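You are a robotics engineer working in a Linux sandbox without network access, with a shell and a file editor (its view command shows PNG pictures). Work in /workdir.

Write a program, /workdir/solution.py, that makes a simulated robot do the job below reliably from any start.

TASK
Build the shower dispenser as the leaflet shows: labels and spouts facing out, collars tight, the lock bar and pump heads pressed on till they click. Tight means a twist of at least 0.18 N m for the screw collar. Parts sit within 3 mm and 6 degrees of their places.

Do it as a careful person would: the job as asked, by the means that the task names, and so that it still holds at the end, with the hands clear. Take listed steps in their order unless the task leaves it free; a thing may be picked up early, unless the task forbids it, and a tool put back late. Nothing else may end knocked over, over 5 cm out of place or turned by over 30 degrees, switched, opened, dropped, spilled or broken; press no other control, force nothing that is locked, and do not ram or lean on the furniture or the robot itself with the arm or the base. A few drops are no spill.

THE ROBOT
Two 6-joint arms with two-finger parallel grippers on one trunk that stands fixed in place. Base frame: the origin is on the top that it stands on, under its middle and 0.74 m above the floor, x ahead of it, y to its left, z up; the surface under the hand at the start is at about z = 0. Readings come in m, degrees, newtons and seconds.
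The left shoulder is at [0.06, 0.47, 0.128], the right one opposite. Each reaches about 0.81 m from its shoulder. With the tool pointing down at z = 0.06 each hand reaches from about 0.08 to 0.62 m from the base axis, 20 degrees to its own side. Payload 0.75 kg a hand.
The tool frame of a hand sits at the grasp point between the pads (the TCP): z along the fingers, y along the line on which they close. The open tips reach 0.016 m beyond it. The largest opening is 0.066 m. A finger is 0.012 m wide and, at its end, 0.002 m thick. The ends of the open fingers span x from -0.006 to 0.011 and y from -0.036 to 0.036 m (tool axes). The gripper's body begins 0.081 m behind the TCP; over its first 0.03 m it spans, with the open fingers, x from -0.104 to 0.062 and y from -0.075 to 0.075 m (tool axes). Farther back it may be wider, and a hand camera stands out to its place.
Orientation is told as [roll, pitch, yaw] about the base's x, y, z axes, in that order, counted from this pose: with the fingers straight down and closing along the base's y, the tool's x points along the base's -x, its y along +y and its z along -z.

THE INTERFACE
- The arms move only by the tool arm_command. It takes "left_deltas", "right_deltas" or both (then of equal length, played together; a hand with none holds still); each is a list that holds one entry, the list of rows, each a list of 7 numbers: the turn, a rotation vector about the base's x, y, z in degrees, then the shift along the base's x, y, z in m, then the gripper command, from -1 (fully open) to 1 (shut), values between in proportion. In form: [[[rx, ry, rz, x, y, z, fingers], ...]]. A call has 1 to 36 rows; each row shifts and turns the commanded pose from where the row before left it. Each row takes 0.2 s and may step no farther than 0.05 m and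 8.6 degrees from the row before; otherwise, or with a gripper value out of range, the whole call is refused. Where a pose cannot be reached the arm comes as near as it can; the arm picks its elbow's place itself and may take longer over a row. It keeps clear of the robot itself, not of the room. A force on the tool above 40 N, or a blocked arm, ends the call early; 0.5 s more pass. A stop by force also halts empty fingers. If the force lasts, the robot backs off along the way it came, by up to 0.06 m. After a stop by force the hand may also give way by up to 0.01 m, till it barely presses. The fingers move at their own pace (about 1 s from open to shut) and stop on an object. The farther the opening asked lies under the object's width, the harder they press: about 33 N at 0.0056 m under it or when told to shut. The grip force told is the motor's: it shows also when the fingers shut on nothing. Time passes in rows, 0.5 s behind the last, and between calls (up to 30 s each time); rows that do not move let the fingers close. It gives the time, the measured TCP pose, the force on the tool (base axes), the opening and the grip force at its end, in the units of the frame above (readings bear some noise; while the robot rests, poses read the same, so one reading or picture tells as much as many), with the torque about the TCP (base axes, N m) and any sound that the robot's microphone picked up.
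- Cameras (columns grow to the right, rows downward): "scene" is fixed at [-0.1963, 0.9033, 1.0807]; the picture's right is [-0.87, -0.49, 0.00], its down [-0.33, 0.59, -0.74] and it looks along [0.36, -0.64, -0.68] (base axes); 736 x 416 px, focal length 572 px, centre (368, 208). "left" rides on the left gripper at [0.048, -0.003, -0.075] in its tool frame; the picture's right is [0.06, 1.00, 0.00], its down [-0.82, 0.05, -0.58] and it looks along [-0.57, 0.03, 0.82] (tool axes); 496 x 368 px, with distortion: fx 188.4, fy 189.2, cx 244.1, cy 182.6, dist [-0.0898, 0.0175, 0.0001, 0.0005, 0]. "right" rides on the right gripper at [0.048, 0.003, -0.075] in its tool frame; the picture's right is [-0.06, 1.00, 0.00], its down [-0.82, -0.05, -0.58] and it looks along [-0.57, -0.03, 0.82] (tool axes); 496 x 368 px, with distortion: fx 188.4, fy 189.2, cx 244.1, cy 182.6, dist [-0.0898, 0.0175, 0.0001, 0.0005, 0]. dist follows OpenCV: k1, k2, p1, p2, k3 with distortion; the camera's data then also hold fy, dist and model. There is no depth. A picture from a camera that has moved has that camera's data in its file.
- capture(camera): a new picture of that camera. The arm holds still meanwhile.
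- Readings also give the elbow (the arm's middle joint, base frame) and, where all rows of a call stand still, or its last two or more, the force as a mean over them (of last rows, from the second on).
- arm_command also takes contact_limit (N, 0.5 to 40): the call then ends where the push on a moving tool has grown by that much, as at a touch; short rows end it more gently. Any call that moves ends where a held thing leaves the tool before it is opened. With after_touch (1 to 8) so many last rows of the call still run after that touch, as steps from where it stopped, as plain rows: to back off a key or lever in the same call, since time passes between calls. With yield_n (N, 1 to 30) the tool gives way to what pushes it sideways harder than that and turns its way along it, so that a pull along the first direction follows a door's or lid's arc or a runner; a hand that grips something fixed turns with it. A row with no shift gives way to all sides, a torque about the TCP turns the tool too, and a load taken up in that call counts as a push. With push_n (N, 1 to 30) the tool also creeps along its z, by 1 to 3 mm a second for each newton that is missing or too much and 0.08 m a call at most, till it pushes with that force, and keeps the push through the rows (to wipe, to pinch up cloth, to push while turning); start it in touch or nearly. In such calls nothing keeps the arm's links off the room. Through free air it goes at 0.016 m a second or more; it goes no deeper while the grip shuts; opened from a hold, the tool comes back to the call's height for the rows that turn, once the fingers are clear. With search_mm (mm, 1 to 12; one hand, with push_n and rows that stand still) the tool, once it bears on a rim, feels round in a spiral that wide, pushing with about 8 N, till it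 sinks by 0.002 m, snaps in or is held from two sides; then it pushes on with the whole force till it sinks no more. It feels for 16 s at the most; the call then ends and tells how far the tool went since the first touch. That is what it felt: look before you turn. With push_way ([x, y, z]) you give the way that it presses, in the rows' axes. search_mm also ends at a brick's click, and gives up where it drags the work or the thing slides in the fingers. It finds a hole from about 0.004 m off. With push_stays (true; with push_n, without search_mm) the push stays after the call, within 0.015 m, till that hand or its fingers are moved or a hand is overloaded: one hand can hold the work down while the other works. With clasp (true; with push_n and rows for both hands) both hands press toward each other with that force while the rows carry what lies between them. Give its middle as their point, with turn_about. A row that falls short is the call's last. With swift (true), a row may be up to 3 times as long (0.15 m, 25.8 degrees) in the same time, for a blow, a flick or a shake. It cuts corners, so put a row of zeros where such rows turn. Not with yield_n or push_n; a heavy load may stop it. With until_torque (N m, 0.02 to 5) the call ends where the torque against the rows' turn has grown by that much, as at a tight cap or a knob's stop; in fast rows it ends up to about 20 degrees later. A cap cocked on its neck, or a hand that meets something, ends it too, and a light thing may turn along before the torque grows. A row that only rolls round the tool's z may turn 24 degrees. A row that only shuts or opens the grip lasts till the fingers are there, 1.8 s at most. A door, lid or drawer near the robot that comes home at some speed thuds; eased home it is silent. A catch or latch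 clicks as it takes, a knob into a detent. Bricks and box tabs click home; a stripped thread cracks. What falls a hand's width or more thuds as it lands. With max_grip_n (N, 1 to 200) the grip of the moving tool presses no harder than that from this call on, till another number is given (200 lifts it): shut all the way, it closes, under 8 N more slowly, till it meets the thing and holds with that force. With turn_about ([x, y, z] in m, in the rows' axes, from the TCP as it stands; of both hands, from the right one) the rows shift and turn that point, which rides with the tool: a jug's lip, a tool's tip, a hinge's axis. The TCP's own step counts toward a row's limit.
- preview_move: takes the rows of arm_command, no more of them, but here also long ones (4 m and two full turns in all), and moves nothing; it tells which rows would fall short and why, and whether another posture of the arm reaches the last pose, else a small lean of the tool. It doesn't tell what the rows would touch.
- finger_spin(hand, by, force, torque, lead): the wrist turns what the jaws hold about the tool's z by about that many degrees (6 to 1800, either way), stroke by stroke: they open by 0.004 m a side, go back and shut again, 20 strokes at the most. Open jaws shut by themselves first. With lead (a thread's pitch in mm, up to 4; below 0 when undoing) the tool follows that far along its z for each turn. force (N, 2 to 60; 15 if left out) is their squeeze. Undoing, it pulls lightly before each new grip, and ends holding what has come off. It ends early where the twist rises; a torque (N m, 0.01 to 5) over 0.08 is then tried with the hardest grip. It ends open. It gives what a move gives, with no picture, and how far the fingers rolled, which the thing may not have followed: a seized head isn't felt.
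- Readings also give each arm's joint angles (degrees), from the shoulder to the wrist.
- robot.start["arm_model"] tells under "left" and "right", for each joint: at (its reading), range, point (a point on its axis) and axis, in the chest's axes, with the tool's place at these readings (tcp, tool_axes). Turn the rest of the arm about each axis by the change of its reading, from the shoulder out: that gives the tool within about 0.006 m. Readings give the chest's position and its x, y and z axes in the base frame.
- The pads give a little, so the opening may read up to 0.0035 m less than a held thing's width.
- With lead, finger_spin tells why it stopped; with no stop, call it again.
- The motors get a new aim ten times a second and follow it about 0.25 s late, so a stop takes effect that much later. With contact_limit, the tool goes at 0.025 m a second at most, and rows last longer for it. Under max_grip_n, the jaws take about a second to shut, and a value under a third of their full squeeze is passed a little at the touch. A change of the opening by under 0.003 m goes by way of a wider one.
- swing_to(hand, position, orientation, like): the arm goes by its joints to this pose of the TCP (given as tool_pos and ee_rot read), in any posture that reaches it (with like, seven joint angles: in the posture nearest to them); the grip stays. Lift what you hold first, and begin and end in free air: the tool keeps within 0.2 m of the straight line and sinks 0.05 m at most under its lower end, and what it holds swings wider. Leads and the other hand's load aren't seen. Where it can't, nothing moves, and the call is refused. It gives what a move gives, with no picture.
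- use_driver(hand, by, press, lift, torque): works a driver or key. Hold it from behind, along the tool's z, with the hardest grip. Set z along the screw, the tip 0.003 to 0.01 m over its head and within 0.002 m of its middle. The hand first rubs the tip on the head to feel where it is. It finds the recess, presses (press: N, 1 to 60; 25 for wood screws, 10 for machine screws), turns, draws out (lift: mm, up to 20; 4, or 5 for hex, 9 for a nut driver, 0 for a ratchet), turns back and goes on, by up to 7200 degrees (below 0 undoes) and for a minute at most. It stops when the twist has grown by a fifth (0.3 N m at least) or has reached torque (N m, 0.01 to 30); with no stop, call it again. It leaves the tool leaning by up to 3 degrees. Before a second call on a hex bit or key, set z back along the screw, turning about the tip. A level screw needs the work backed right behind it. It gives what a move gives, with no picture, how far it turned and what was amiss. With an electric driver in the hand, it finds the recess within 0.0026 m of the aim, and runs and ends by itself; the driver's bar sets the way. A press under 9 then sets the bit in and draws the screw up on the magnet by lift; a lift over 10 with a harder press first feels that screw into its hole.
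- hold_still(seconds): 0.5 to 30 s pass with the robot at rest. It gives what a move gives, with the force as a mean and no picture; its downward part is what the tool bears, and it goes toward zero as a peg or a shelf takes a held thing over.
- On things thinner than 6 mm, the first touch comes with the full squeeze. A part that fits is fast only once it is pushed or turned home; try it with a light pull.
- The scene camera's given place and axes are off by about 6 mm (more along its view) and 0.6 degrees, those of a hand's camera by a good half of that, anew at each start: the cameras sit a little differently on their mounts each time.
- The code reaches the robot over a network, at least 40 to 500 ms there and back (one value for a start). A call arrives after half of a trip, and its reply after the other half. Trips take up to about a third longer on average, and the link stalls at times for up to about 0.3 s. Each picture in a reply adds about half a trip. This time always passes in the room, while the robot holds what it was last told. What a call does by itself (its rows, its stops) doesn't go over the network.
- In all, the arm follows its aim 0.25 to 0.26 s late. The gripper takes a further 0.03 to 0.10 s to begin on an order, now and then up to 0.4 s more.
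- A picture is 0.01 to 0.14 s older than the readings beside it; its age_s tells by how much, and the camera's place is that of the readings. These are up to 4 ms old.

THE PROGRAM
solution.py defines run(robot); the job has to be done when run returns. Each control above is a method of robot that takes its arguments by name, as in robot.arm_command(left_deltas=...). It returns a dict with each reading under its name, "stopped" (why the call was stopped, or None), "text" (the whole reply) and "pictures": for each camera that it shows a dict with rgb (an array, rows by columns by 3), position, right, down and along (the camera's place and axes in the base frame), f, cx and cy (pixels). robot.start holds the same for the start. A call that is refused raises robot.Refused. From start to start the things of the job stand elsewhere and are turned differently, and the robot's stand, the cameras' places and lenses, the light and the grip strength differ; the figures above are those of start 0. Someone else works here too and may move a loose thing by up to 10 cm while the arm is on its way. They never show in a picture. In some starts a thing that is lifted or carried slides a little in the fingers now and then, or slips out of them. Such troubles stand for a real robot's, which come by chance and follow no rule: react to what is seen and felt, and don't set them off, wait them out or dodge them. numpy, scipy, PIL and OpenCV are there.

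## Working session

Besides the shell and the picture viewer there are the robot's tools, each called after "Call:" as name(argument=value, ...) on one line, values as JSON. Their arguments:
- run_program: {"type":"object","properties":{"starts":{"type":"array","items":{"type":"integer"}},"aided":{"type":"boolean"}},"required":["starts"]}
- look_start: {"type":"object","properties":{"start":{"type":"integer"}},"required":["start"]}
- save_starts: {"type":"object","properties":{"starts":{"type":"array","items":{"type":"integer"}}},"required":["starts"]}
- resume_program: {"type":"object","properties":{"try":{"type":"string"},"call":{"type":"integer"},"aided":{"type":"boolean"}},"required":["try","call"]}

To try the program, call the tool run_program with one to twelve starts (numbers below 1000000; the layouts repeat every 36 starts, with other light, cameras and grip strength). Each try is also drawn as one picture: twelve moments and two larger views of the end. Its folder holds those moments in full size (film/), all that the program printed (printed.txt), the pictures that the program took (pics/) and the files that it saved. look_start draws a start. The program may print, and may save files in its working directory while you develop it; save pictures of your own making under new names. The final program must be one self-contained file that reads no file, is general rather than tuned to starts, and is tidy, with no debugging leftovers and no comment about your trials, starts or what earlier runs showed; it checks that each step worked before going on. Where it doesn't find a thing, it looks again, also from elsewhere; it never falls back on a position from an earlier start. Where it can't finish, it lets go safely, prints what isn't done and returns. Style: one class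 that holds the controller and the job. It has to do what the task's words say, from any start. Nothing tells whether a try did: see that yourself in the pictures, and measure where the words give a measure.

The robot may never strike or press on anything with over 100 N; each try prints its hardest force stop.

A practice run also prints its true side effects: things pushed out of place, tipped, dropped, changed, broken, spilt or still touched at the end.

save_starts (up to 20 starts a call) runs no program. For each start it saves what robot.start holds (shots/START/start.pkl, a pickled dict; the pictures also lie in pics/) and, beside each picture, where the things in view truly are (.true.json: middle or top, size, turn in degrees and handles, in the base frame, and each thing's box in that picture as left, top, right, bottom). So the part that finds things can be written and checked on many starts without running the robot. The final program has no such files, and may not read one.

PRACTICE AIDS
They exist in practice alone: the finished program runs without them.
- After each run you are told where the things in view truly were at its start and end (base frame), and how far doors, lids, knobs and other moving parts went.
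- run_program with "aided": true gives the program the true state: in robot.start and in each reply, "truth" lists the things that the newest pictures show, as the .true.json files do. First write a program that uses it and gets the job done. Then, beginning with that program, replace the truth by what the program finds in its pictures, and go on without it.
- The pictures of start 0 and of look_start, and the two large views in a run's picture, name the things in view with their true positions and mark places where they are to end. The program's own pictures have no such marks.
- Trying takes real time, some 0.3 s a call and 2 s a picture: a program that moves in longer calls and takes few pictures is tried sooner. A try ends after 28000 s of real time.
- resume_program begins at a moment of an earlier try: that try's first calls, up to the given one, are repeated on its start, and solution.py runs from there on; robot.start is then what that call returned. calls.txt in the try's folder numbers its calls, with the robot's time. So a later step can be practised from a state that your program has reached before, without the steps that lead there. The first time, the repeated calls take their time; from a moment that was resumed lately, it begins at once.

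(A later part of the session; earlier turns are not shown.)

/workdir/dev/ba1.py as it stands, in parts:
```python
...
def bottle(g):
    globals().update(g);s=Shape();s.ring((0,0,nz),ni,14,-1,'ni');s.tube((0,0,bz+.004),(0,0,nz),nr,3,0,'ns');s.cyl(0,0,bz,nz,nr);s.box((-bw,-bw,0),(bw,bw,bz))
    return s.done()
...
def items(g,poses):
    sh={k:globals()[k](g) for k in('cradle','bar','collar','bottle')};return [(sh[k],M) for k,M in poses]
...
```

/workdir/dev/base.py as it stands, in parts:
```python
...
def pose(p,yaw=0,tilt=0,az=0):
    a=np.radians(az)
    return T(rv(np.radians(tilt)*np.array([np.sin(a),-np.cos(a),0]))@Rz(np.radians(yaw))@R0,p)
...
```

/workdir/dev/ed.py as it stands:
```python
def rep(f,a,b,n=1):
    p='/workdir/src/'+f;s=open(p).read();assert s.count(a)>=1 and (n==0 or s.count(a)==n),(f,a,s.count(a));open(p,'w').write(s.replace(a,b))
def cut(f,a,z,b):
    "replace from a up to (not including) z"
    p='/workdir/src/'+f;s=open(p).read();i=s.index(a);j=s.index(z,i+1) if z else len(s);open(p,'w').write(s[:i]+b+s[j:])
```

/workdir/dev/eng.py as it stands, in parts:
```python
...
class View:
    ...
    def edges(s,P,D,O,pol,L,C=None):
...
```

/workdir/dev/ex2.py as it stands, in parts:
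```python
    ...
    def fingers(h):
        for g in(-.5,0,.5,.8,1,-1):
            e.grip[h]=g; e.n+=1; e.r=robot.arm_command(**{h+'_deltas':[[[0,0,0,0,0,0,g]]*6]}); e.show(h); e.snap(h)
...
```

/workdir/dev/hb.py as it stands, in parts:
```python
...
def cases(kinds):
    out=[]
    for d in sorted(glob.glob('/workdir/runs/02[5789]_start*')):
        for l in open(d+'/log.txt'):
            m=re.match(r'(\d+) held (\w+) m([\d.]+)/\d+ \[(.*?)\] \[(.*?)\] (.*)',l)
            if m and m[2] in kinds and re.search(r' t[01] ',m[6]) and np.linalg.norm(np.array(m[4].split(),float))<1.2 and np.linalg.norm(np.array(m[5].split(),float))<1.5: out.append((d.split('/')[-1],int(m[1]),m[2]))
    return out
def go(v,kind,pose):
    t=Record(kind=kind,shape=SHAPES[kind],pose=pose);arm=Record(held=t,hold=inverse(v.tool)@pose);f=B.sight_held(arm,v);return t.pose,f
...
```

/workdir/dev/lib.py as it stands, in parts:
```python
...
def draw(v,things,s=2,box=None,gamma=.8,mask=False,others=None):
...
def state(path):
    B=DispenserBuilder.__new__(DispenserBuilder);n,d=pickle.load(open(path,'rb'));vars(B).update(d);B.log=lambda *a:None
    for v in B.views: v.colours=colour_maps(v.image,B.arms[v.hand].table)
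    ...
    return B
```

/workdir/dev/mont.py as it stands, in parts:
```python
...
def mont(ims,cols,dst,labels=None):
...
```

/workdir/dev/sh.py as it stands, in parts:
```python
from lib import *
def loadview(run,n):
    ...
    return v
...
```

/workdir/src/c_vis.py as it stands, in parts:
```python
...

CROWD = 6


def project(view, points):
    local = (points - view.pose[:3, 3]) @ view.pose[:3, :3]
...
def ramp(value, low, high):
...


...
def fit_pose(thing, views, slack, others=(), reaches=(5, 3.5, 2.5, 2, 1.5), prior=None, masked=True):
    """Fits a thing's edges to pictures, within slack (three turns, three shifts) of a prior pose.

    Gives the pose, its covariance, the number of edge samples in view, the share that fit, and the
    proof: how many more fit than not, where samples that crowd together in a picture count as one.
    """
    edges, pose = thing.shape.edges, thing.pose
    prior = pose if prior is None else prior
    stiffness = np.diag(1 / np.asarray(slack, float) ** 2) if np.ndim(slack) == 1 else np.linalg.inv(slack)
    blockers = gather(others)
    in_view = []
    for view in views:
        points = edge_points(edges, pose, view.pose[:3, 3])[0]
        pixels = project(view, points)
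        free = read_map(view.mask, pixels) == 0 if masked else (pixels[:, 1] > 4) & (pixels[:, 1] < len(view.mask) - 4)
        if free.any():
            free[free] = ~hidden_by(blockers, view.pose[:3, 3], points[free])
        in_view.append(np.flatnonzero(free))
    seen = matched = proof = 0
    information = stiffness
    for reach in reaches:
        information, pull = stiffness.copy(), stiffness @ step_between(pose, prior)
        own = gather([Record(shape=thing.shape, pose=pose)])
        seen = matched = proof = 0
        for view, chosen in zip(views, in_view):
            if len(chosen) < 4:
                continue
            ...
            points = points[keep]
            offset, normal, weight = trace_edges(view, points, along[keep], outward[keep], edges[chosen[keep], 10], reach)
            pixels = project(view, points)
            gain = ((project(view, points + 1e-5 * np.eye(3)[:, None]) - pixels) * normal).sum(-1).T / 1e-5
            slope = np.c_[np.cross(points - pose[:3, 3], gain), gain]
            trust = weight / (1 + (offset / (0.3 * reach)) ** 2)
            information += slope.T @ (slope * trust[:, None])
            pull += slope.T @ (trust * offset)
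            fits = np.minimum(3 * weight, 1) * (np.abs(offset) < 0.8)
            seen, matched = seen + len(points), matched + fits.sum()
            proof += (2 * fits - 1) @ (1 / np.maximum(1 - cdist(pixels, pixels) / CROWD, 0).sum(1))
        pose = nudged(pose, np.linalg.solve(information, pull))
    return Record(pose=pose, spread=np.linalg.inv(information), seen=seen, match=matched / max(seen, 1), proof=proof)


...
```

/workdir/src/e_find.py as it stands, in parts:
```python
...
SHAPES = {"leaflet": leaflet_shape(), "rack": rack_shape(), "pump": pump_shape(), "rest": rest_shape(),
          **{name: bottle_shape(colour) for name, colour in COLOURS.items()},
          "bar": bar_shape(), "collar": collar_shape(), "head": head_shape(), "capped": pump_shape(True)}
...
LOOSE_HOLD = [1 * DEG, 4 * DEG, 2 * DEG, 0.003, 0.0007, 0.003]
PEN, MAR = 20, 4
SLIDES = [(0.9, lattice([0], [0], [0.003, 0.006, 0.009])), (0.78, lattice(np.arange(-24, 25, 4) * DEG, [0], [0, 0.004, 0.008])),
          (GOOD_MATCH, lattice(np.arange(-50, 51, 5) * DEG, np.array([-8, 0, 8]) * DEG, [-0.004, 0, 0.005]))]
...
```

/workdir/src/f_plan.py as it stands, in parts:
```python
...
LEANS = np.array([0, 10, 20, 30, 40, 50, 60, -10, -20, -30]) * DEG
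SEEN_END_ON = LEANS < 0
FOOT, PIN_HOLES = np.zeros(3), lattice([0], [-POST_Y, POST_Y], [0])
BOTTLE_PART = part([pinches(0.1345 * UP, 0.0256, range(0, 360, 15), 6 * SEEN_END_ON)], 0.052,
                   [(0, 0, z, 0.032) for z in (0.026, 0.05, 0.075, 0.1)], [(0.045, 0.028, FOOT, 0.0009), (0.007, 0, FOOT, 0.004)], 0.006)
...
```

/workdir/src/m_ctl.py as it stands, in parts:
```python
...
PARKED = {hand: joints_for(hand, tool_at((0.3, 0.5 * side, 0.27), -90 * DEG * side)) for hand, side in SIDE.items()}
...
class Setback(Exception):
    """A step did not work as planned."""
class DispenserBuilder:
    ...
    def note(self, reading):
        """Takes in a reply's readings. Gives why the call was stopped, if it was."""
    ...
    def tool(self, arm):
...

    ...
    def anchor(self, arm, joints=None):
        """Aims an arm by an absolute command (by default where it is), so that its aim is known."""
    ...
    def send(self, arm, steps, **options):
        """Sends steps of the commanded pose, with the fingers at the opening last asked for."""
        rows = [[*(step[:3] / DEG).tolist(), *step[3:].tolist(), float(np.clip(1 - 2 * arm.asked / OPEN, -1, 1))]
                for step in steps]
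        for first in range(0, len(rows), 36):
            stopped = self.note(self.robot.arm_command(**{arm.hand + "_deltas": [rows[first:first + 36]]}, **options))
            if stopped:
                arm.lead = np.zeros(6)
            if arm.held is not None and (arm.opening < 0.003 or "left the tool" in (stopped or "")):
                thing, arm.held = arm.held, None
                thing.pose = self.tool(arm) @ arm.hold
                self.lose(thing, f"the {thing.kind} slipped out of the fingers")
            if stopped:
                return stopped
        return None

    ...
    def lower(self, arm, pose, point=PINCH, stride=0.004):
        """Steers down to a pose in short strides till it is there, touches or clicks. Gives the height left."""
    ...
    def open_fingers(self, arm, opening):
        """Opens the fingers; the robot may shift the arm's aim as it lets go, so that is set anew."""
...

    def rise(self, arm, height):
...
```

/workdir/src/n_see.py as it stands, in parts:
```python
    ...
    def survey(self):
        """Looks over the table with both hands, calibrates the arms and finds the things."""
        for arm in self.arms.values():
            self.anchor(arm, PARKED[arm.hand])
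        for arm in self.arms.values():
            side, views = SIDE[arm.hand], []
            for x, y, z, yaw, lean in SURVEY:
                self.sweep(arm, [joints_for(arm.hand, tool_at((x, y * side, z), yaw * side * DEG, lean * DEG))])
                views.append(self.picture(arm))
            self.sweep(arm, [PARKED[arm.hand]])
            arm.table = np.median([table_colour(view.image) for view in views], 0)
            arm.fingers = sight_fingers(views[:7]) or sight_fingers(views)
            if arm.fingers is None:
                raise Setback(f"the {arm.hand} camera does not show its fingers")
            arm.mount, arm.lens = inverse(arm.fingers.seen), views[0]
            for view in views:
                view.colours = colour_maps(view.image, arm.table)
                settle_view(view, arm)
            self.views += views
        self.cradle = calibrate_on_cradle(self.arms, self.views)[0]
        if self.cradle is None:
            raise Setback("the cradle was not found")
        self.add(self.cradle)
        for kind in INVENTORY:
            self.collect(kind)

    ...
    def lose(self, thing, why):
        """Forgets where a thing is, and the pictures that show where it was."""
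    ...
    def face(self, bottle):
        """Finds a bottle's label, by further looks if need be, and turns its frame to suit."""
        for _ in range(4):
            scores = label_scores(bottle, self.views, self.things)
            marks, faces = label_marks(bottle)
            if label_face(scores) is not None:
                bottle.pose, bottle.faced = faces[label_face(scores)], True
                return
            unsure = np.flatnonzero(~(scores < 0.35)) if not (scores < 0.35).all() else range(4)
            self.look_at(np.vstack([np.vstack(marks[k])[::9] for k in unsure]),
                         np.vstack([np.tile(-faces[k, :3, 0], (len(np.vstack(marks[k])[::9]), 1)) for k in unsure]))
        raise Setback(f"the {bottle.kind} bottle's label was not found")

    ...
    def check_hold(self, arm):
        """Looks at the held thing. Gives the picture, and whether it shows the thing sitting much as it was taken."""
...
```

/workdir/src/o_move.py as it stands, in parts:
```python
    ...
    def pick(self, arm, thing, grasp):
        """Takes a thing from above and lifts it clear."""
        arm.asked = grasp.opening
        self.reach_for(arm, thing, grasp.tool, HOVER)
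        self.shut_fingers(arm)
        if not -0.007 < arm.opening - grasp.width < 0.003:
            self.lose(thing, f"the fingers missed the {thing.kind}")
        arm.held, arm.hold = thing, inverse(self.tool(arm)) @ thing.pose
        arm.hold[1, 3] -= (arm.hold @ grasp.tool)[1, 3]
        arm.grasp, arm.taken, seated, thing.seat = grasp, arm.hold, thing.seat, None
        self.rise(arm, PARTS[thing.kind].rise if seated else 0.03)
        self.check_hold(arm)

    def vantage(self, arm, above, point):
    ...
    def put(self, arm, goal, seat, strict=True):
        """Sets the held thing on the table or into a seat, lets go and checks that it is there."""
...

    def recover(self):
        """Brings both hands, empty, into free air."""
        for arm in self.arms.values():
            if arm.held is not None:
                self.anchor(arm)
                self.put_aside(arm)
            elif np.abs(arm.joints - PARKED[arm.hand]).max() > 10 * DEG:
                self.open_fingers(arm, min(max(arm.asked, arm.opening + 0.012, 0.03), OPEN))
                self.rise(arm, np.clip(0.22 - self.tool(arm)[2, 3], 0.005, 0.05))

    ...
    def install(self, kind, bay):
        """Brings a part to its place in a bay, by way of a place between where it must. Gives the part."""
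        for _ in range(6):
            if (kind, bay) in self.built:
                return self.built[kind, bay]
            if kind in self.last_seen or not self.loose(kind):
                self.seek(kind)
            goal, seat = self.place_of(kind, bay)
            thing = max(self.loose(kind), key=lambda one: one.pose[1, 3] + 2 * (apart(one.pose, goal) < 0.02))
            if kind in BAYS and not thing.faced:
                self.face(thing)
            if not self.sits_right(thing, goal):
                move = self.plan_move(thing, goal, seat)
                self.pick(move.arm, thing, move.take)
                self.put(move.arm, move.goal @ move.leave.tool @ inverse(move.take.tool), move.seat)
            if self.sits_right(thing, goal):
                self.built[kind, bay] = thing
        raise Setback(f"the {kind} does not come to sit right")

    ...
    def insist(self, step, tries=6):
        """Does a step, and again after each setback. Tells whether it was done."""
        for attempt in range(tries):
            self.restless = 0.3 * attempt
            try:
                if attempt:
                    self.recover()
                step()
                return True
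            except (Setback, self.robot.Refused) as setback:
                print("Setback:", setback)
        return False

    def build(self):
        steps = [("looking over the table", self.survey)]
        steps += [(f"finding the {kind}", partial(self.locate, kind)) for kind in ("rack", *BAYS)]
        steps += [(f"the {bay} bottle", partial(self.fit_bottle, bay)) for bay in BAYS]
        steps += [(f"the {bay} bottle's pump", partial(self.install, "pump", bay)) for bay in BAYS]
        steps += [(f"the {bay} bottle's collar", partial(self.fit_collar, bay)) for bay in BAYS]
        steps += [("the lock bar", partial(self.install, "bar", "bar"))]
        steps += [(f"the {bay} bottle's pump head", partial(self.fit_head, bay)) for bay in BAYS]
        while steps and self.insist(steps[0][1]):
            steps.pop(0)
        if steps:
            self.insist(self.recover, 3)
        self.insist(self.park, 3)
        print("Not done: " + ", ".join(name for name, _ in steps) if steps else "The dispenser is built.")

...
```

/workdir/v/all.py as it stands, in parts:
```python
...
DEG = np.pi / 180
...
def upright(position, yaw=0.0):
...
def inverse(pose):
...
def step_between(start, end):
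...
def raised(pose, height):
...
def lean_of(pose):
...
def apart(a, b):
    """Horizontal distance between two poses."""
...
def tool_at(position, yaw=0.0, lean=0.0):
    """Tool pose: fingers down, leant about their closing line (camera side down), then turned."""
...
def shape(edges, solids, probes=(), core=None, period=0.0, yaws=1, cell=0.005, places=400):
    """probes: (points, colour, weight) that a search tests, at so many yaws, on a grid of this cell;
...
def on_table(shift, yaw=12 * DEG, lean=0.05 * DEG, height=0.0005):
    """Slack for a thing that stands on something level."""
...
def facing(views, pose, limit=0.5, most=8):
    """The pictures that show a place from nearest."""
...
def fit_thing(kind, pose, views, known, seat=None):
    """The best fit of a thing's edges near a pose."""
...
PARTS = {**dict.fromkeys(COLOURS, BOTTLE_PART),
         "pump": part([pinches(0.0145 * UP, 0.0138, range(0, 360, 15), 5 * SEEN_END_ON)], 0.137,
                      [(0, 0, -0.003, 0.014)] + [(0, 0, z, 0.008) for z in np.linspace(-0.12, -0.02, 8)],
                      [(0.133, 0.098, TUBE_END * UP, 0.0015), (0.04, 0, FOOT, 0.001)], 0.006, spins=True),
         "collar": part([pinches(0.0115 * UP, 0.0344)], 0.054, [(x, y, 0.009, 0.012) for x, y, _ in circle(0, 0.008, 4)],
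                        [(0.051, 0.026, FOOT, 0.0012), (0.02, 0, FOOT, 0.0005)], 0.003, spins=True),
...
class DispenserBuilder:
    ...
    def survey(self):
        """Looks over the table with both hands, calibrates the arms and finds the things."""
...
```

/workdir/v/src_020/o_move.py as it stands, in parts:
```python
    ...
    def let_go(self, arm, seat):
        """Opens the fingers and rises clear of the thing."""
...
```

```bash
cd /workdir/dev; sed -i 's/lattice(\[0\], \[0\], \[0.003, 0.006, 0.009\])/lattice([0], [0], [-0.003, 0.003, 0.006, 0.009])/' ../src/e_find.py; cat > t2.py <<'E'
from hb import *
import lib
kinds=sys.argv[1].split(',');C=cases(kinds);out=[]
for run,n,kind in C:
    v=loadview(run,n);true=[f for f in v.fits if f.kind==kind][0].pose
    lib.PEN,lib.MAR=20,4
    p,f=go(v,kind,true);ea=lean_of(inverse(true)@p)/DEG;es=np.linalg.norm(step_between(true,p)[3:])*1e3
    if ea>2 or es>1.5:
        lib.MAR=1000;p0,f0=go(v,kind,true);print(run,n,kind,'err %.1f deg %.1f mm'%(ea,es),'m %.2f -> %.2f proof %.1f -> %.1f'%(f0.match,f.match,f0.proof,f.proof),flush=True)
print(kinds,len(C))
E
(python3 t2.py head,collar > ../v/new.txt 2>&1 &); timeout 500 python3 t2.py pump,orange,white,green,bar; sleep 3; cat ../v/new.txt
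```

```text
025_start8 192 green err 0.9 deg 2.2 mm m 0.81 -> 0.81 proof 33.2 -> 33.2
025_start8 307 pump err 0.1 deg 1.9 mm m 0.83 -> 0.91 proof 26.0 -> 31.6
025_start8 309 pump err 0.0 deg 1.5 mm m 0.86 -> 0.95 proof 28.0 -> 33.9
027_start14 230 pump err 0.2 deg 2.8 mm m 0.83 -> 0.85 proof 23.0 -> 27.8
027_start14 234 pump err 0.1 deg 1.7 mm m 0.79 -> 0.87 proof 21.3 -> 29.6
027_start7 281 pump err 0.5 deg 1.8 mm m 0.73 -> 0.87 proof 17.3 -> 25.0
027_start7 285 pump err 0.1 deg 2.7 mm m 0.84 -> 0.88 proof 23.4 -> 27.7
['pump', 'orange', 'white', 'green', 'bar'] 312
025_start1 444 collar err 2.4 deg 1.2 mm m 0.79 -> 0.80 proof 19.9 -> 25.1
025_start1 678 head err 5.2 deg 0.6 mm m 0.78 -> 0.88 proof 19.0 -> 28.0
027_start16 790 head err 2.2 deg 1.6 mm m 0.74 -> 0.83 proof 15.1 -> 20.4
027_start16 844 head err 10.7 deg 1.4 mm m 0.71 -> 0.89 proof 12.2 -> 23.7
027_start7 746 head err 16.8 deg 3.9 mm m 0.72 -> 0.84 proof 12.4 -> 23.4
['head', 'collar'] 201
```

```bash
cd /workdir/dev; cat > t.py <<'E'
from ed import *
rep('e_find.py','PEN, MAR = 20, 4\n','')
rep('e_find.py','(0.78, lattice','(0.7, lattice')
rep('e_find.py','SLIDES = [','# While less than a share of a held thing\'s edges fits, try it swung, twisted and sunk by so much.\nSLIDES = [')
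rep('n_see.py','PEN *','25 *');rep('n_see.py','+ MAR','+ 4')
rep('f_plan.py','6 * SEEN_END_ON)','6 * SEEN_END_ON + 0.4 * (LEANS == 0))')
E
python3 t.py; (python3 hb.py pump 30 > ../v/new.txt 2>&1 &); python3 hb.py orange,white,green 50 v; cat ../v/new.txt; python3 z.py 130 1.8 027_start12 bare 203 196 198; awk '$1>=196 && $1<=204' ../runs/027_start12/log.txt
```

```text
025_start8 141 white swing dz3.5 sw-20.2 lean-15 err 2.3 deg 5.1 mm m0.94
027_start18 160 green swing dz2.3 sw-18.5 lean30 err 1.3 deg 3.0 mm m0.67
027_start17 87 orange swing dz1.5 sw6.2 lean-0 err 4.3 deg 11.5 mm m0.71
025_start9 152 green swing dz1.2 sw20.9 lean-29 err 17.3 deg 40.6 mm m0.70
025_start10 77 orange swing dz3.9 sw-16.5 lean-0 err 13.1 deg 31.6 mm m0.73
027_start17 169 green swing dz1.9 sw6.6 lean0 err 6.7 deg 15.0 mm m0.71
027_start16 83 orange swing dz1.6 sw16.1 lean-1 err 18.1 deg 42.2 mm m0.77
025_start9 160 green swing dz0.3 sw14.8 lean-30 err 12.6 deg 29.8 mm m0.74
027_start10 75 orange swing dz0.1 sw-12.6 lean0 err 13.9 deg 33.2 mm m0.77
025_start3 74 orange swing dz1.4 sw-19.1 lean0 err 14.7 deg 34.6 mm m0.70
027_start17 120 white swing dz1.1 sw-15.1 lean-0 err 13.2 deg 32.1 mm m0.79
025_start5 132 white down dz5.2 sw-0.5 lean40 err 0.2 deg 5.3 mm m0.69
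025_start5 86 orange swing dz0.0 sw-11.3 lean-0 err 11.0 deg 26.6 mm m0.78
['orange', 'white', 'green'] {'none': (np.int64(0), 50), 'down': (np.int64(1), 50), 'swing': (np.int64(12), 50)}
027_start12 152 [ 0.4  1.1 -0.1] [-2.8  1.2 -4.3] m0.80
027_start15 72 [ 2.1 -0.4  0.1] [ 0.8  4.4 -0.4] m0.84
027_start17 72 [ 0.1 -0.1 -0.6] [ 0.4  0.3 -9. ] m0.92
['pump'] {'none': (np.int64(0), 30), 'down': (np.int64(3), 30), 'swing': (np.int64(14), 30)}
196 sight/confirm green m0.23/65 [-0.   0.1  8.7] [ 1.2 -2.3  0.2] T [0.156, 0.006, 0.071] y-69 t0 z0.0 0.2
196 look_at confirm
198 sight/confirm green m0.19/80 [-0.   0.   3.4] [-1.1 -0.7  0.1] T [0.156, 0.006, 0.071] y-69 t0 z0.0 0.1
201 look_at seek
203 add green [304.5  31.7  12.6] 1 1 m0.73/90 T [0.156, 0.006, 0.071] y-69 t0 z0.0
203 look_at faceTraceback (most recent call last):
  File "/workdir/dev/z.py", line 8, in <module>
    v=loadview(run,a);t=v.fits[min(k,len(v.fits)-1)];z={'pump':.025,'head':.01,'collar':.01,'bar':0}.get(t.kind,.12)
                        ~~~~~~^^^^^^^^^^^^^^^^^^^^^^
IndexError: list index out of range
```

```bash
cd /workdir/dev; cat > t.py <<'E'
from ed import *
rep('e_find.py','(0.7, lattice','(0.8, lattice')
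rep('n_see.py','''            return fit.proof - 25 * np.linalg.norm(step_between(view.tool @ arm.hold, fit.pose)[:3])''','''            swing = np.linalg.norm(step_between(view.tool @ arm.hold, fit.pose)[:3])
            return fit.proof - 3 * swing / np.ptp(thing.shape.edges[:, :3], axis=0).max()''')
E
python3 t.py; cat > t.py <<'E'
from sh import *
v=loadview('027_start12',203);t=Record(kind='green',shape=SHAPES['green'],pose=upright((.3045,.0317,.0126),DEG))
mont([draw(v,[t],2,others=v.things+[t])],1,'/workdir/v/a.png',['203'])
E
python3 t.py; python3 hb.py orange,white,green 50
```

```text
['orange', 'white', 'green'] {'none': (np.int64(0), 50), 'down': (np.int64(1), 50), 'swing': (np.int64(6), 50)}
027_start12 152 [ 0.4  1.1 -0.1] [-2.8  1.2 -4.3] m0.80
027_start15 72 [ 2.1 -0.4  0.1] [ 0.8  4.4 -0.4] m0.84
027_start17 72 [ 0.1 -0.1 -0.6] [ 0.4  0.3 -9. ] m0.92
```

View /workdir/v/a.png

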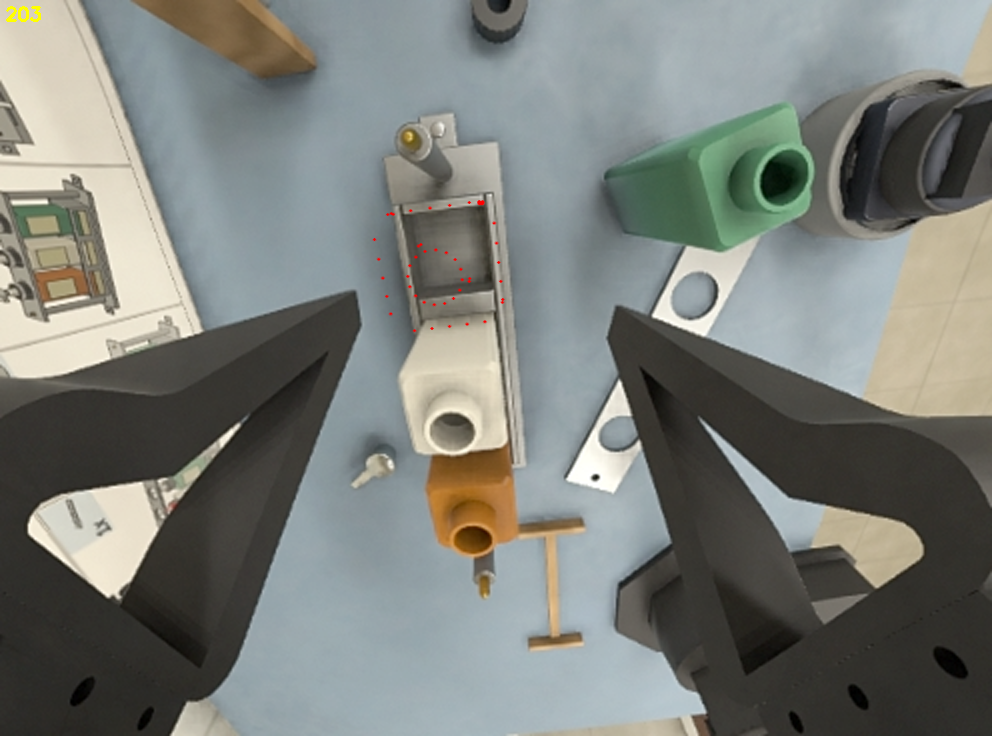

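```bash
cd /workdir/dev; cat > t.py <<'E'
from ed import *
rep('c_vis.py','''            proof += (2 * fits - 1) @ (1 / np.maximum(1 - cdist(pixels, pixels) / CROWD, 0).sum(1))
''','''            share = 1 / np.maximum(1 - cdist(pixels, pixels) / CROWD, 0).sum(1)
            proof += (2 * fits - 1) @ share
            total += share.sum()
''')
rep('c_vis.py','seen = matched = proof = 0','seen = matched = proof = total = 0',2)
rep('c_vis.py','proof=proof)','proof=proof, m2=0.5 + proof / max(total, 1) / 2)')
E
python3 t.py; cat > t2.py <<'E'
from sh import *
np.set_printoptions(precision=2)
R={}
for r in sorted(glob.glob('/workdir/runs/027_*/survey.state')):
    B=state(r)
    for k,t in enumerate(B.things[1:]):
        f=fit_pose(t,facing(B.views,t.pose,.65),on_table(.001),B.things[:k+1],(2,1.5));R.setdefault('S'+t.kind,[]).append((f.match,f.m2,f.proof))
for p in sorted(glob.glob('/workdir/runs/027_*/v*.view'))[::2]:
    v=loadview(None,p)
    for t in v.fits:
        o=[x for x in v.things if not x.held and not(x.kind==t.kind and apart(x.pose,t.pose)<.02)]
        f=fit_pose(t,[v],on_table(.0005,.01),o,(1.5,))
        if f.match>.55 and f.seen>12: R.setdefault(t.kind,[]).append((f.match,f.m2,f.proof))
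for k,x in R.items(): x=np.array(x);print(k,len(x),np.quantile(x,[0,.03,.5],0).T.ravel())
v=loadview('027_start12',203);t=Record(kind='green',shape=SHAPES['green'],pose=upright((.3045,.0317,.0126),DEG))
f=fit_thing('green',upright((.3035,.0317,.007),DEG),[v],v.things,v.things[0]);print(f.match,f.m2,f.proof,f.seen)
E
python3 t2.py
```

```text
Sleaflet 8 [  0.75   0.76   0.86   0.75   0.76   0.86 109.8  114.39 177.32]
Srack 8 [  0.69   0.7    0.8    0.72   0.72   0.82 126.13 126.41 168.62]
Spump 24 [ 0.73  0.73  0.78  0.72  0.73  0.79 47.83 63.08 90.13]
Srest 4 [  0.62   0.63   0.77   0.63   0.64   0.76  78.76  83.76 135.17]
Sorange 8 [  0.69   0.71   0.8    0.69   0.71   0.8   95.95 101.09 158.35]
Sgreen 8 [  0.72   0.73   0.79   0.7    0.71   0.75 104.89 109.38 144.67]
Swhite 8 [  0.74   0.75   0.83   0.74   0.75   0.82 119.47 124.11 159.11]
Sbar 8 [  0.87   0.87   0.91   0.87   0.88   0.93 341.49 352.88 477.6 ]
Scollar 24 [  0.87   0.88   0.95   0.88   0.89   0.96  58.93  62.08 124.65]
Shead 24 [ 0.8   0.8   0.9   0.8   0.81  0.9  46.34 47.19 72.49]
orange 35 [ 0.68  0.74  0.88  0.64  0.64  0.86  9.86 10.07 30.88]
white 35 [ 0.71  0.72  0.86  0.72  0.73  0.86 15.5  19.36 28.29]
cradle 8 [ 0.63  0.63  0.8   0.65  0.66  0.82 37.74 39.83 99.98]
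green 35 [ 0.64  0.66  0.83  0.55  0.64  0.82  3.1   9.96 27.46]
pump 101 [ 0.64  0.7   0.84  0.64  0.71  0.85  5.61  8.   25.27]
collar 152 [ 0.56  0.65  0.88  0.56  0.65  0.88  4.96 14.49 32.95]
bar 37 [ 0.75  0.76  0.86  0.74  0.75  0.85 36.65 39.47 50.94]
head 61 [ 0.58  0.66  0.82  0.54  0.63  0.83  2.27  8.89 20.36]
0.6020227410926169 0.4630080538499184 -2.6780884137707535 74
```

```bash
cd /workdir/dev; cat > t.py <<'E'
from ed import *
rep('c_vis.py','''            fits = np.minimum(3 * weight, 1) * (np.abs(offset) < 0.8)
            seen, matched = seen + len(points), matched + fits.sum()
            share = 1 / np.maximum(1 - cdist(pixels, pixels) / CROWD, 0).sum(1)
            proof += (2 * fits - 1) @ share
            total += share.sum()
''','''            shares = 1 / ramp(cdist(pixels, pixels), 6, 0).sum(1)
            seen, tried = seen + len(points), tried + shares.sum()
            matched += shares @ (np.minimum(3 * weight, 1) * (np.abs(offset) < 0.8))
''')
rep('c_vis.py','seen = matched = proof = total = 0','seen = tried = matched = 0',2)
rep('c_vis.py','match=matched / max(seen, 1), proof=proof, m2=0.5 + proof / max(total, 1) / 2)','match=matched / max(tried, 1), proof=2 * matched - tried)')
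rep('c_vis.py','CROWD = 6\n\n\n','')
rep('c_vis.py','''    Gives the pose, its covariance, the number of edge samples in view, the share that fit, and the
    proof: how many more fit than not, where samples that crowd together in a picture count as one.
''','''    Gives the pose, its covariance, the number of edge samples in view, the share that fit (match) and how
    many more fit than not (proof). For these two, samples that crowd together in a picture count as one.
''')
rep('n_see.py','''        raise Setback(f"the {bottle.kind} bottle's label was not found")''','''        self.lose(bottle, f"the {bottle.kind} bottle's label was not found")''')
rep('n_see.py','''        for arm in self.arms.values():
            self.anchor(arm, PARKED[arm.hand])
''','''        self.views, shift = [], self.random.uniform(-0.03, 0.03, 3) * (1, 1, 0) * min(self.restless, 1)
        for arm in self.arms.values():
            self.anchor(arm, PARKED[arm.hand])
''')
rep('n_see.py','tool_at((x, y * side, z), yaw','tool_at(shift + (x, y * side, z), yaw')
rep('m_ctl.py','''            if arm.held is not None and (arm.opening < 0.003 or "left the tool" in (stopped or "")):
''','''            if arm.held is not None and "left the tool" in (stopped or ""):
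                self.note(self.robot.hold_still(seconds=1))
            if arm.held is not None and arm.opening < 0.003:
''')
rep('o_move.py','''        """Takes a thing from above and lifts it clear."""''','''        """Takes a thing from above and lifts it clear; if it slides in the fingers, puts it back."""''')
rep('o_move.py','''        arm.grasp, arm.taken, seated, thing.seat = grasp, arm.hold, thing.seat, None
        self.rise(arm, PARTS[thing.kind].rise if seated else 0.03)
        self.check_hold(arm)
''','''        arm.grasp, arm.taken, place, seat, thing.seat = grasp, arm.hold, thing.pose, thing.seat, None
        self.rise(arm, PARTS[thing.kind].rise if seat else 0.03)
        self.check_hold(arm)
        if seat is None and (inverse(arm.taken) @ arm.hold)[2, 3] < -0.005:
            self.put(arm, place, None, strict=False)
            raise Setback(f"the {thing.kind} slid in the fingers")
''')
rep('o_move.py','''key=lambda one: one.pose[1, 3] + 2 * (apart(one.pose, goal) < 0.02))''','''key=lambda one: one.pose[1, 3] + 9 * (apart(one.pose, goal) < 0.02)
                        + self.restless * self.random.uniform())''')
rep('o_move.py','''    def recover(self):''','''    def let_go(self, arm):
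        """Lowers what an arm holds onto whatever lies beneath it, and opens the fingers."""
        self.lower(arm, raised(self.tool(arm), -(self.tool(arm) @ arm.hold)[2, 3]), stride=0.005)
        arm.held = None
        self.open_fingers(arm, arm.grasp.opening)
        self.rise(arm, 0.05)

    def recover(self):''')
rep('o_move.py','''        if steps:
            self.insist(self.recover, 3)
        self.insist(self.park, 3)
''','''        if steps and not self.insist(self.recover, 2):
            for arm in self.arms.values():
                if arm.held is not None:
                    self.insist(partial(self.let_go, arm), 1)
        self.insist(self.park, 3)
''')
rep('o_move.py','tries=6','tries=8')
rep('o_move.py','self.restless = 0.3 * attempt','self.restless = 0.25 * attempt')
E
python3 t.py; cd ..; python3 dev/mk.py dev/dbg.py; grep -n "\.opening\b" src/o_move.py | cut -c1-150; grep -n "fit_pose\|\.match\|\.seen" src/d_cal.py
```

```text
1893 lines
40:            for opening in np.unique(grasps.opening[np.isfinite(costs[hand])]):
41:                alike = np.isfinite(costs[hand]) & (grasps.opening == opening)
88:        arm.asked = grasp.opening
91:        if not -0.007 < arm.opening - grasp.width < 0.003:
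184:        self.open_fingers(arm, arm.grasp.opening)
193:            costs = column_costs(arm, raised(goals @ inverse(arm.hold), 0 if seat else 0.012), arm.grasp.opening,
205:        self.open_fingers(arm, arm.grasp.opening)
215:                self.open_fingers(arm, min(max(arm.asked, arm.opening + 0.012, 0.03), OPEN))
288:        if abs(arm.opening - 2 * COLLAR_RADIUS + 0.001) > 0.004:
308:            move.arm.asked = move.take.opening
314:            self.open_fingers(move.arm, move.take.opening)
43:    return Record(view=view, seen=inverse(view.pose) @ fit.pose, worth=fit.seen * fit.match ** 4,
57:    fit = fit_pose(Record(shape=fingers, pose=best), [view], [0.5 * DEG] * 3 + [0.01] * 3, masked=False)
58:    return sighting(view, fit, (0.05 * DEG, 0.0002)) if fit.match > 0.7 else None
62:    fits = [fit_pose(Record(shape=CRADLE, pose=pose), [view], slack, reaches=reaches) for pose in guesses]
63:    fits = [fit for fit in fits if fit.seen > 80 and fit.match > 0.55]
66:    fit = max(fits, key=lambda one: one.match)
82:            errors.append(arm.mount @ arm.fingers.seen[None])
85:                errors.append(inverse(cradle.pose) @ tools @ arm.mount @ np.array([one.seen for one in own]))
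110:    cradle = Record(kind="cradle", shape=CRADLE, pose=sightings[0].view.pose @ sightings[0].seen)
111:    sightings = [one for one in sightings if apart(one.view.pose @ one.seen, cradle.pose) < 0.05]
```

```bash
cd /workdir && wc -l solution.py src/*.py && python3 -m py_compile solution.py && echo ok && cat dev/dbg.py
```

```text
  1893 solution.py
   177 src/a_geo.py
   257 src/b_shape.py
   208 src/c_vis.py
   120 src/d_cal.py
   112 src/e_find.py
   186 src/f_plan.py
   218 src/m_ctl.py
   172 src/n_see.py
   355 src/o_move.py
  3698 total
ok
import resource,sys,pickle,time,os,traceback
np.set_printoptions(suppress=True,linewidth=200,precision=1)
class Proxy:
    def __init__(s,robot): s.robot=robot;s.start=robot.start;s.Refused=robot.Refused;s.n=0;s.truth=robot.start.get('truth') or [];s.out=lambda *a:None
    def __getattr__(s,name):
        def call(**k):
            try: r=getattr(s.robot,name)(**k)
            except s.Refused as e: s.out('  # REFUSED',name,str(e)[:200]);raise
            s.n+=1;s.last=r
            if name=='capture' and r.get('truth'): s.truth=r['truth']
            if name!='capture':
                odd={a:(b.split('; the commanded')[0] if isinstance(b,str) else b) for a,b in r.items() if b and not a.startswith(('stopped in','left','right','chest','clock','text','truth','pictures','stops so far'))}
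                if odd: s.out('  #',name,odd)
            return r
        return call
def fmt(x):
    if isinstance(x,(float,np.floating)): return '%.1f'%(x*1e3) if abs(x)<.2 else '%.1f'%x
    if isinstance(x,tuple): return '('+' '.join(map(fmt,x))+')'
    return str(x)
def gs(g): return 'l%.0f y%.0f z%.1f'%(np.arcsin(-g.tool[2,0])/DEG,yaw_of(g.tool)/DEG+180,carry(g.tool,PINCH)[2]*1e3)
TN={'orange':'orange','white':'white','green':'green','pump':'dip tube','collar':'collar','head':'head','bar':'lock bar'}
class Dev(DispenserBuilder):
    depth=0;nf=0
    def __init__(s,robot):
        s.file=open('log.txt','w');p=Proxy(robot);p.out=s.log;s.last_view=None;super().__init__(p)
    def log(s,tag,*a):
        s.file.write(f'{s.robot.n} {tag} '+' '.join(map(fmt,a))+'\n');s.file.flush()
    def truth(s,t,pose=None):
        p=(t.pose if pose is None else pose)[:3,3];c=[x for x in s.robot.truth if TN.get(t.kind,'?') in x['name']]
        if not c: return ''
        x=min(c,key=lambda x:np.linalg.norm(np.array(x['centre'])[:2]-p[:2]));return 'T %s y%.0f t%.0f z%s'%(x['centre'],x['yaw'],x['tilt'],x['foot_top_z'][0])
    def logfit(s,tag,t,before,f):
        d=step_between(before,f.pose);s.log(tag,t.kind,'m%.2f/%d'%(f.match,f.seen),d[:3]/DEG,d[3:]*1e3,s.truth(t,f.pose),f.pose[2,3]+1e-9 if f.pose[2,3]<.2 else '')
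    def sight(s,t,view,*a):
        s.depth+=1;f=super().sight(t,view,*a);s.depth-=1
        if not s.depth: s.logfit('sight/'+sys._getframe(1).f_code.co_name,t,t.pose,f);s.last_view.fits.append(Record(kind=t.kind,pose=f.pose));s.keep()
        return f
    def sight_held(s,arm,view):
        before=view.tool@arm.hold;f=super().sight_held(arm,view);s.logfit('held',arm.held,before,f);view.fits.append(Record(kind=arm.held.kind,pose=f.pose));s.keep();return f
    def aim(s,arm,aims,**k):
        q,l=arm.joints.copy(),arm.lead.copy();r=super().aim(arm,aims,**k)
        with open('aims.pkl','ab') as f: pickle.dump((s.robot.n,arm.hand,sys._getframe(1).f_code.co_name,sys._getframe(2).f_code.co_name,q,l,aims[-1],arm.joints.copy(),arm.force.copy()),f)
        return r
    def picture(s,arm):
        v=s.last_view=super().picture(arm);v.fits=[];v.n=s.robot.n;v.table=arm.table;v.hold=getattr(arm,'hold',None);v.truth=s.robot.truth
        v.things=[Record(kind=t.kind,pose=t.pose.copy(),held=t is arm.held,seat=getattr(t.seat,'kind',None)) for t in s.things]
        if s.things: s.keep()
        return v
    def keep(s):
        v=s.last_view;d=Record(**{k:x for k,x in vars(v).items() if k not in('colours','image','mask')});d.png=cv2.imencode('.png',v.image.astype(np.uint8))[1];pickle.dump(d,open('v%04d.view'%v.n,'wb'))
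    def lower(s,arm,pose,point=PINCH,*a):
        m=s.miss(arm,pose,point);r=super().lower(arm,pose,point,*a);s.log('lower',m,s.miss(arm,pose,point),arm.force);return r
    def press(s,arm,F):
        p=s.tool(arm);super().press(arm,F);s.log('press',F,step_between(p,s.tool(arm))[3:]*1e3,arm.force)
    def roll(s,arm,angle,*a,**k):
        p,q=s.tool(arm),arm.joints[5];r=super().roll(arm,angle,*a,**k);s.log('roll',round(angle/DEG),round((arm.joints[5]-q)/DEG),step_between(p,s.tool(arm))[3:]*1e3,arm.force,'tq %.2f'%s.reading[arm.hand+'_torque'][2],'lead %.1f'%(arm.lead[5]/DEG));return r
    def feel_in(s,arm,target,points,play):
        n=s.robot.n;m=s.miss(arm,target,points);r=super().feel_in(arm,target,points,play);s.log('feel',arm.held.kind,r,s.robot.n-n,m,(np.reshape(carry(s.tool(arm),points)-carry(target,points),(-1,3)).mean(0)@turn(2,yaw_of(s.tool(arm))))*1e3);return r
    def shut_fingers(s,arm,*a):
        super().shut_fingers(arm,*a);s.log('shut',arm.opening,str(s.reading[arm.hand+'_grip_force']))
    def plan_move(s,t,goal,seat):
        m=super().plan_move(t,goal,seat);s.log('MOVE',t.kind,m.arm.hand,'%.1f'%m.cost,gs(m.take),gs(m.leave),'' if m.goal is goal else 'RELAY %s'%(m.goal[:3,3]*1e3),'t',round(s.reading['clock']));return m
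    def add(s,t,seat=None):
        super().add(t,seat);s.log('add',t.kind,t.pose[:3,3]*1e3,round(yaw_of(t.pose)/DEG),round(lean_of(t.pose)/DEG),'m%.2f/%d'%(getattr(t,'match',1),getattr(t,'seen',0)),s.truth(t))
    def look_at(s,*a,**k):
        s.log('look_at',sys._getframe(1).f_code.co_name);return super().look_at(*a,**k)
    def insist(s,step,*a):
        def traced():
            try: step()
            except Setback as e:
                s.log('SETBACK',e,s.reading['clock']);s.nf+='not found' in str(e)
                if s.nf>=2 or s.reading['clock']>2400: s.save('end');raise RuntimeError('dev abort')
                raise
        return super().insist(traced,*a)
    def survey(s):
        super().survey();s.save('survey')
    def save(s,name):
        d={k:v for k,v in vars(s).items() if k not in('robot','file','reading','last_view')}
        keep=[(v,v.image,v.colours) for v in s.views+[a.lens for a in s.arms.values()]]
        for v,im,_ in keep: v.image=im.astype(np.uint8);v.colours=None
        pickle.dump((s.robot.n,d),open(name+'.state','wb'))
        for v,im,c in keep: v.image=im;v.colours=c
        s.log('saved',name,'t',round(s.reading['clock']),'cpu',round(time.process_time()),'MB',resource.getrusage(0).ru_maxrss//1024)
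def run(robot):
    B=Dev(robot);B.build();B.save('end');B.robot.capture(camera='scene')
    for t in B.robot.truth: B.log('END',t['name'],t['centre'],str(t['yaw']),str(t['tilt']),t['foot_top_z'])
```

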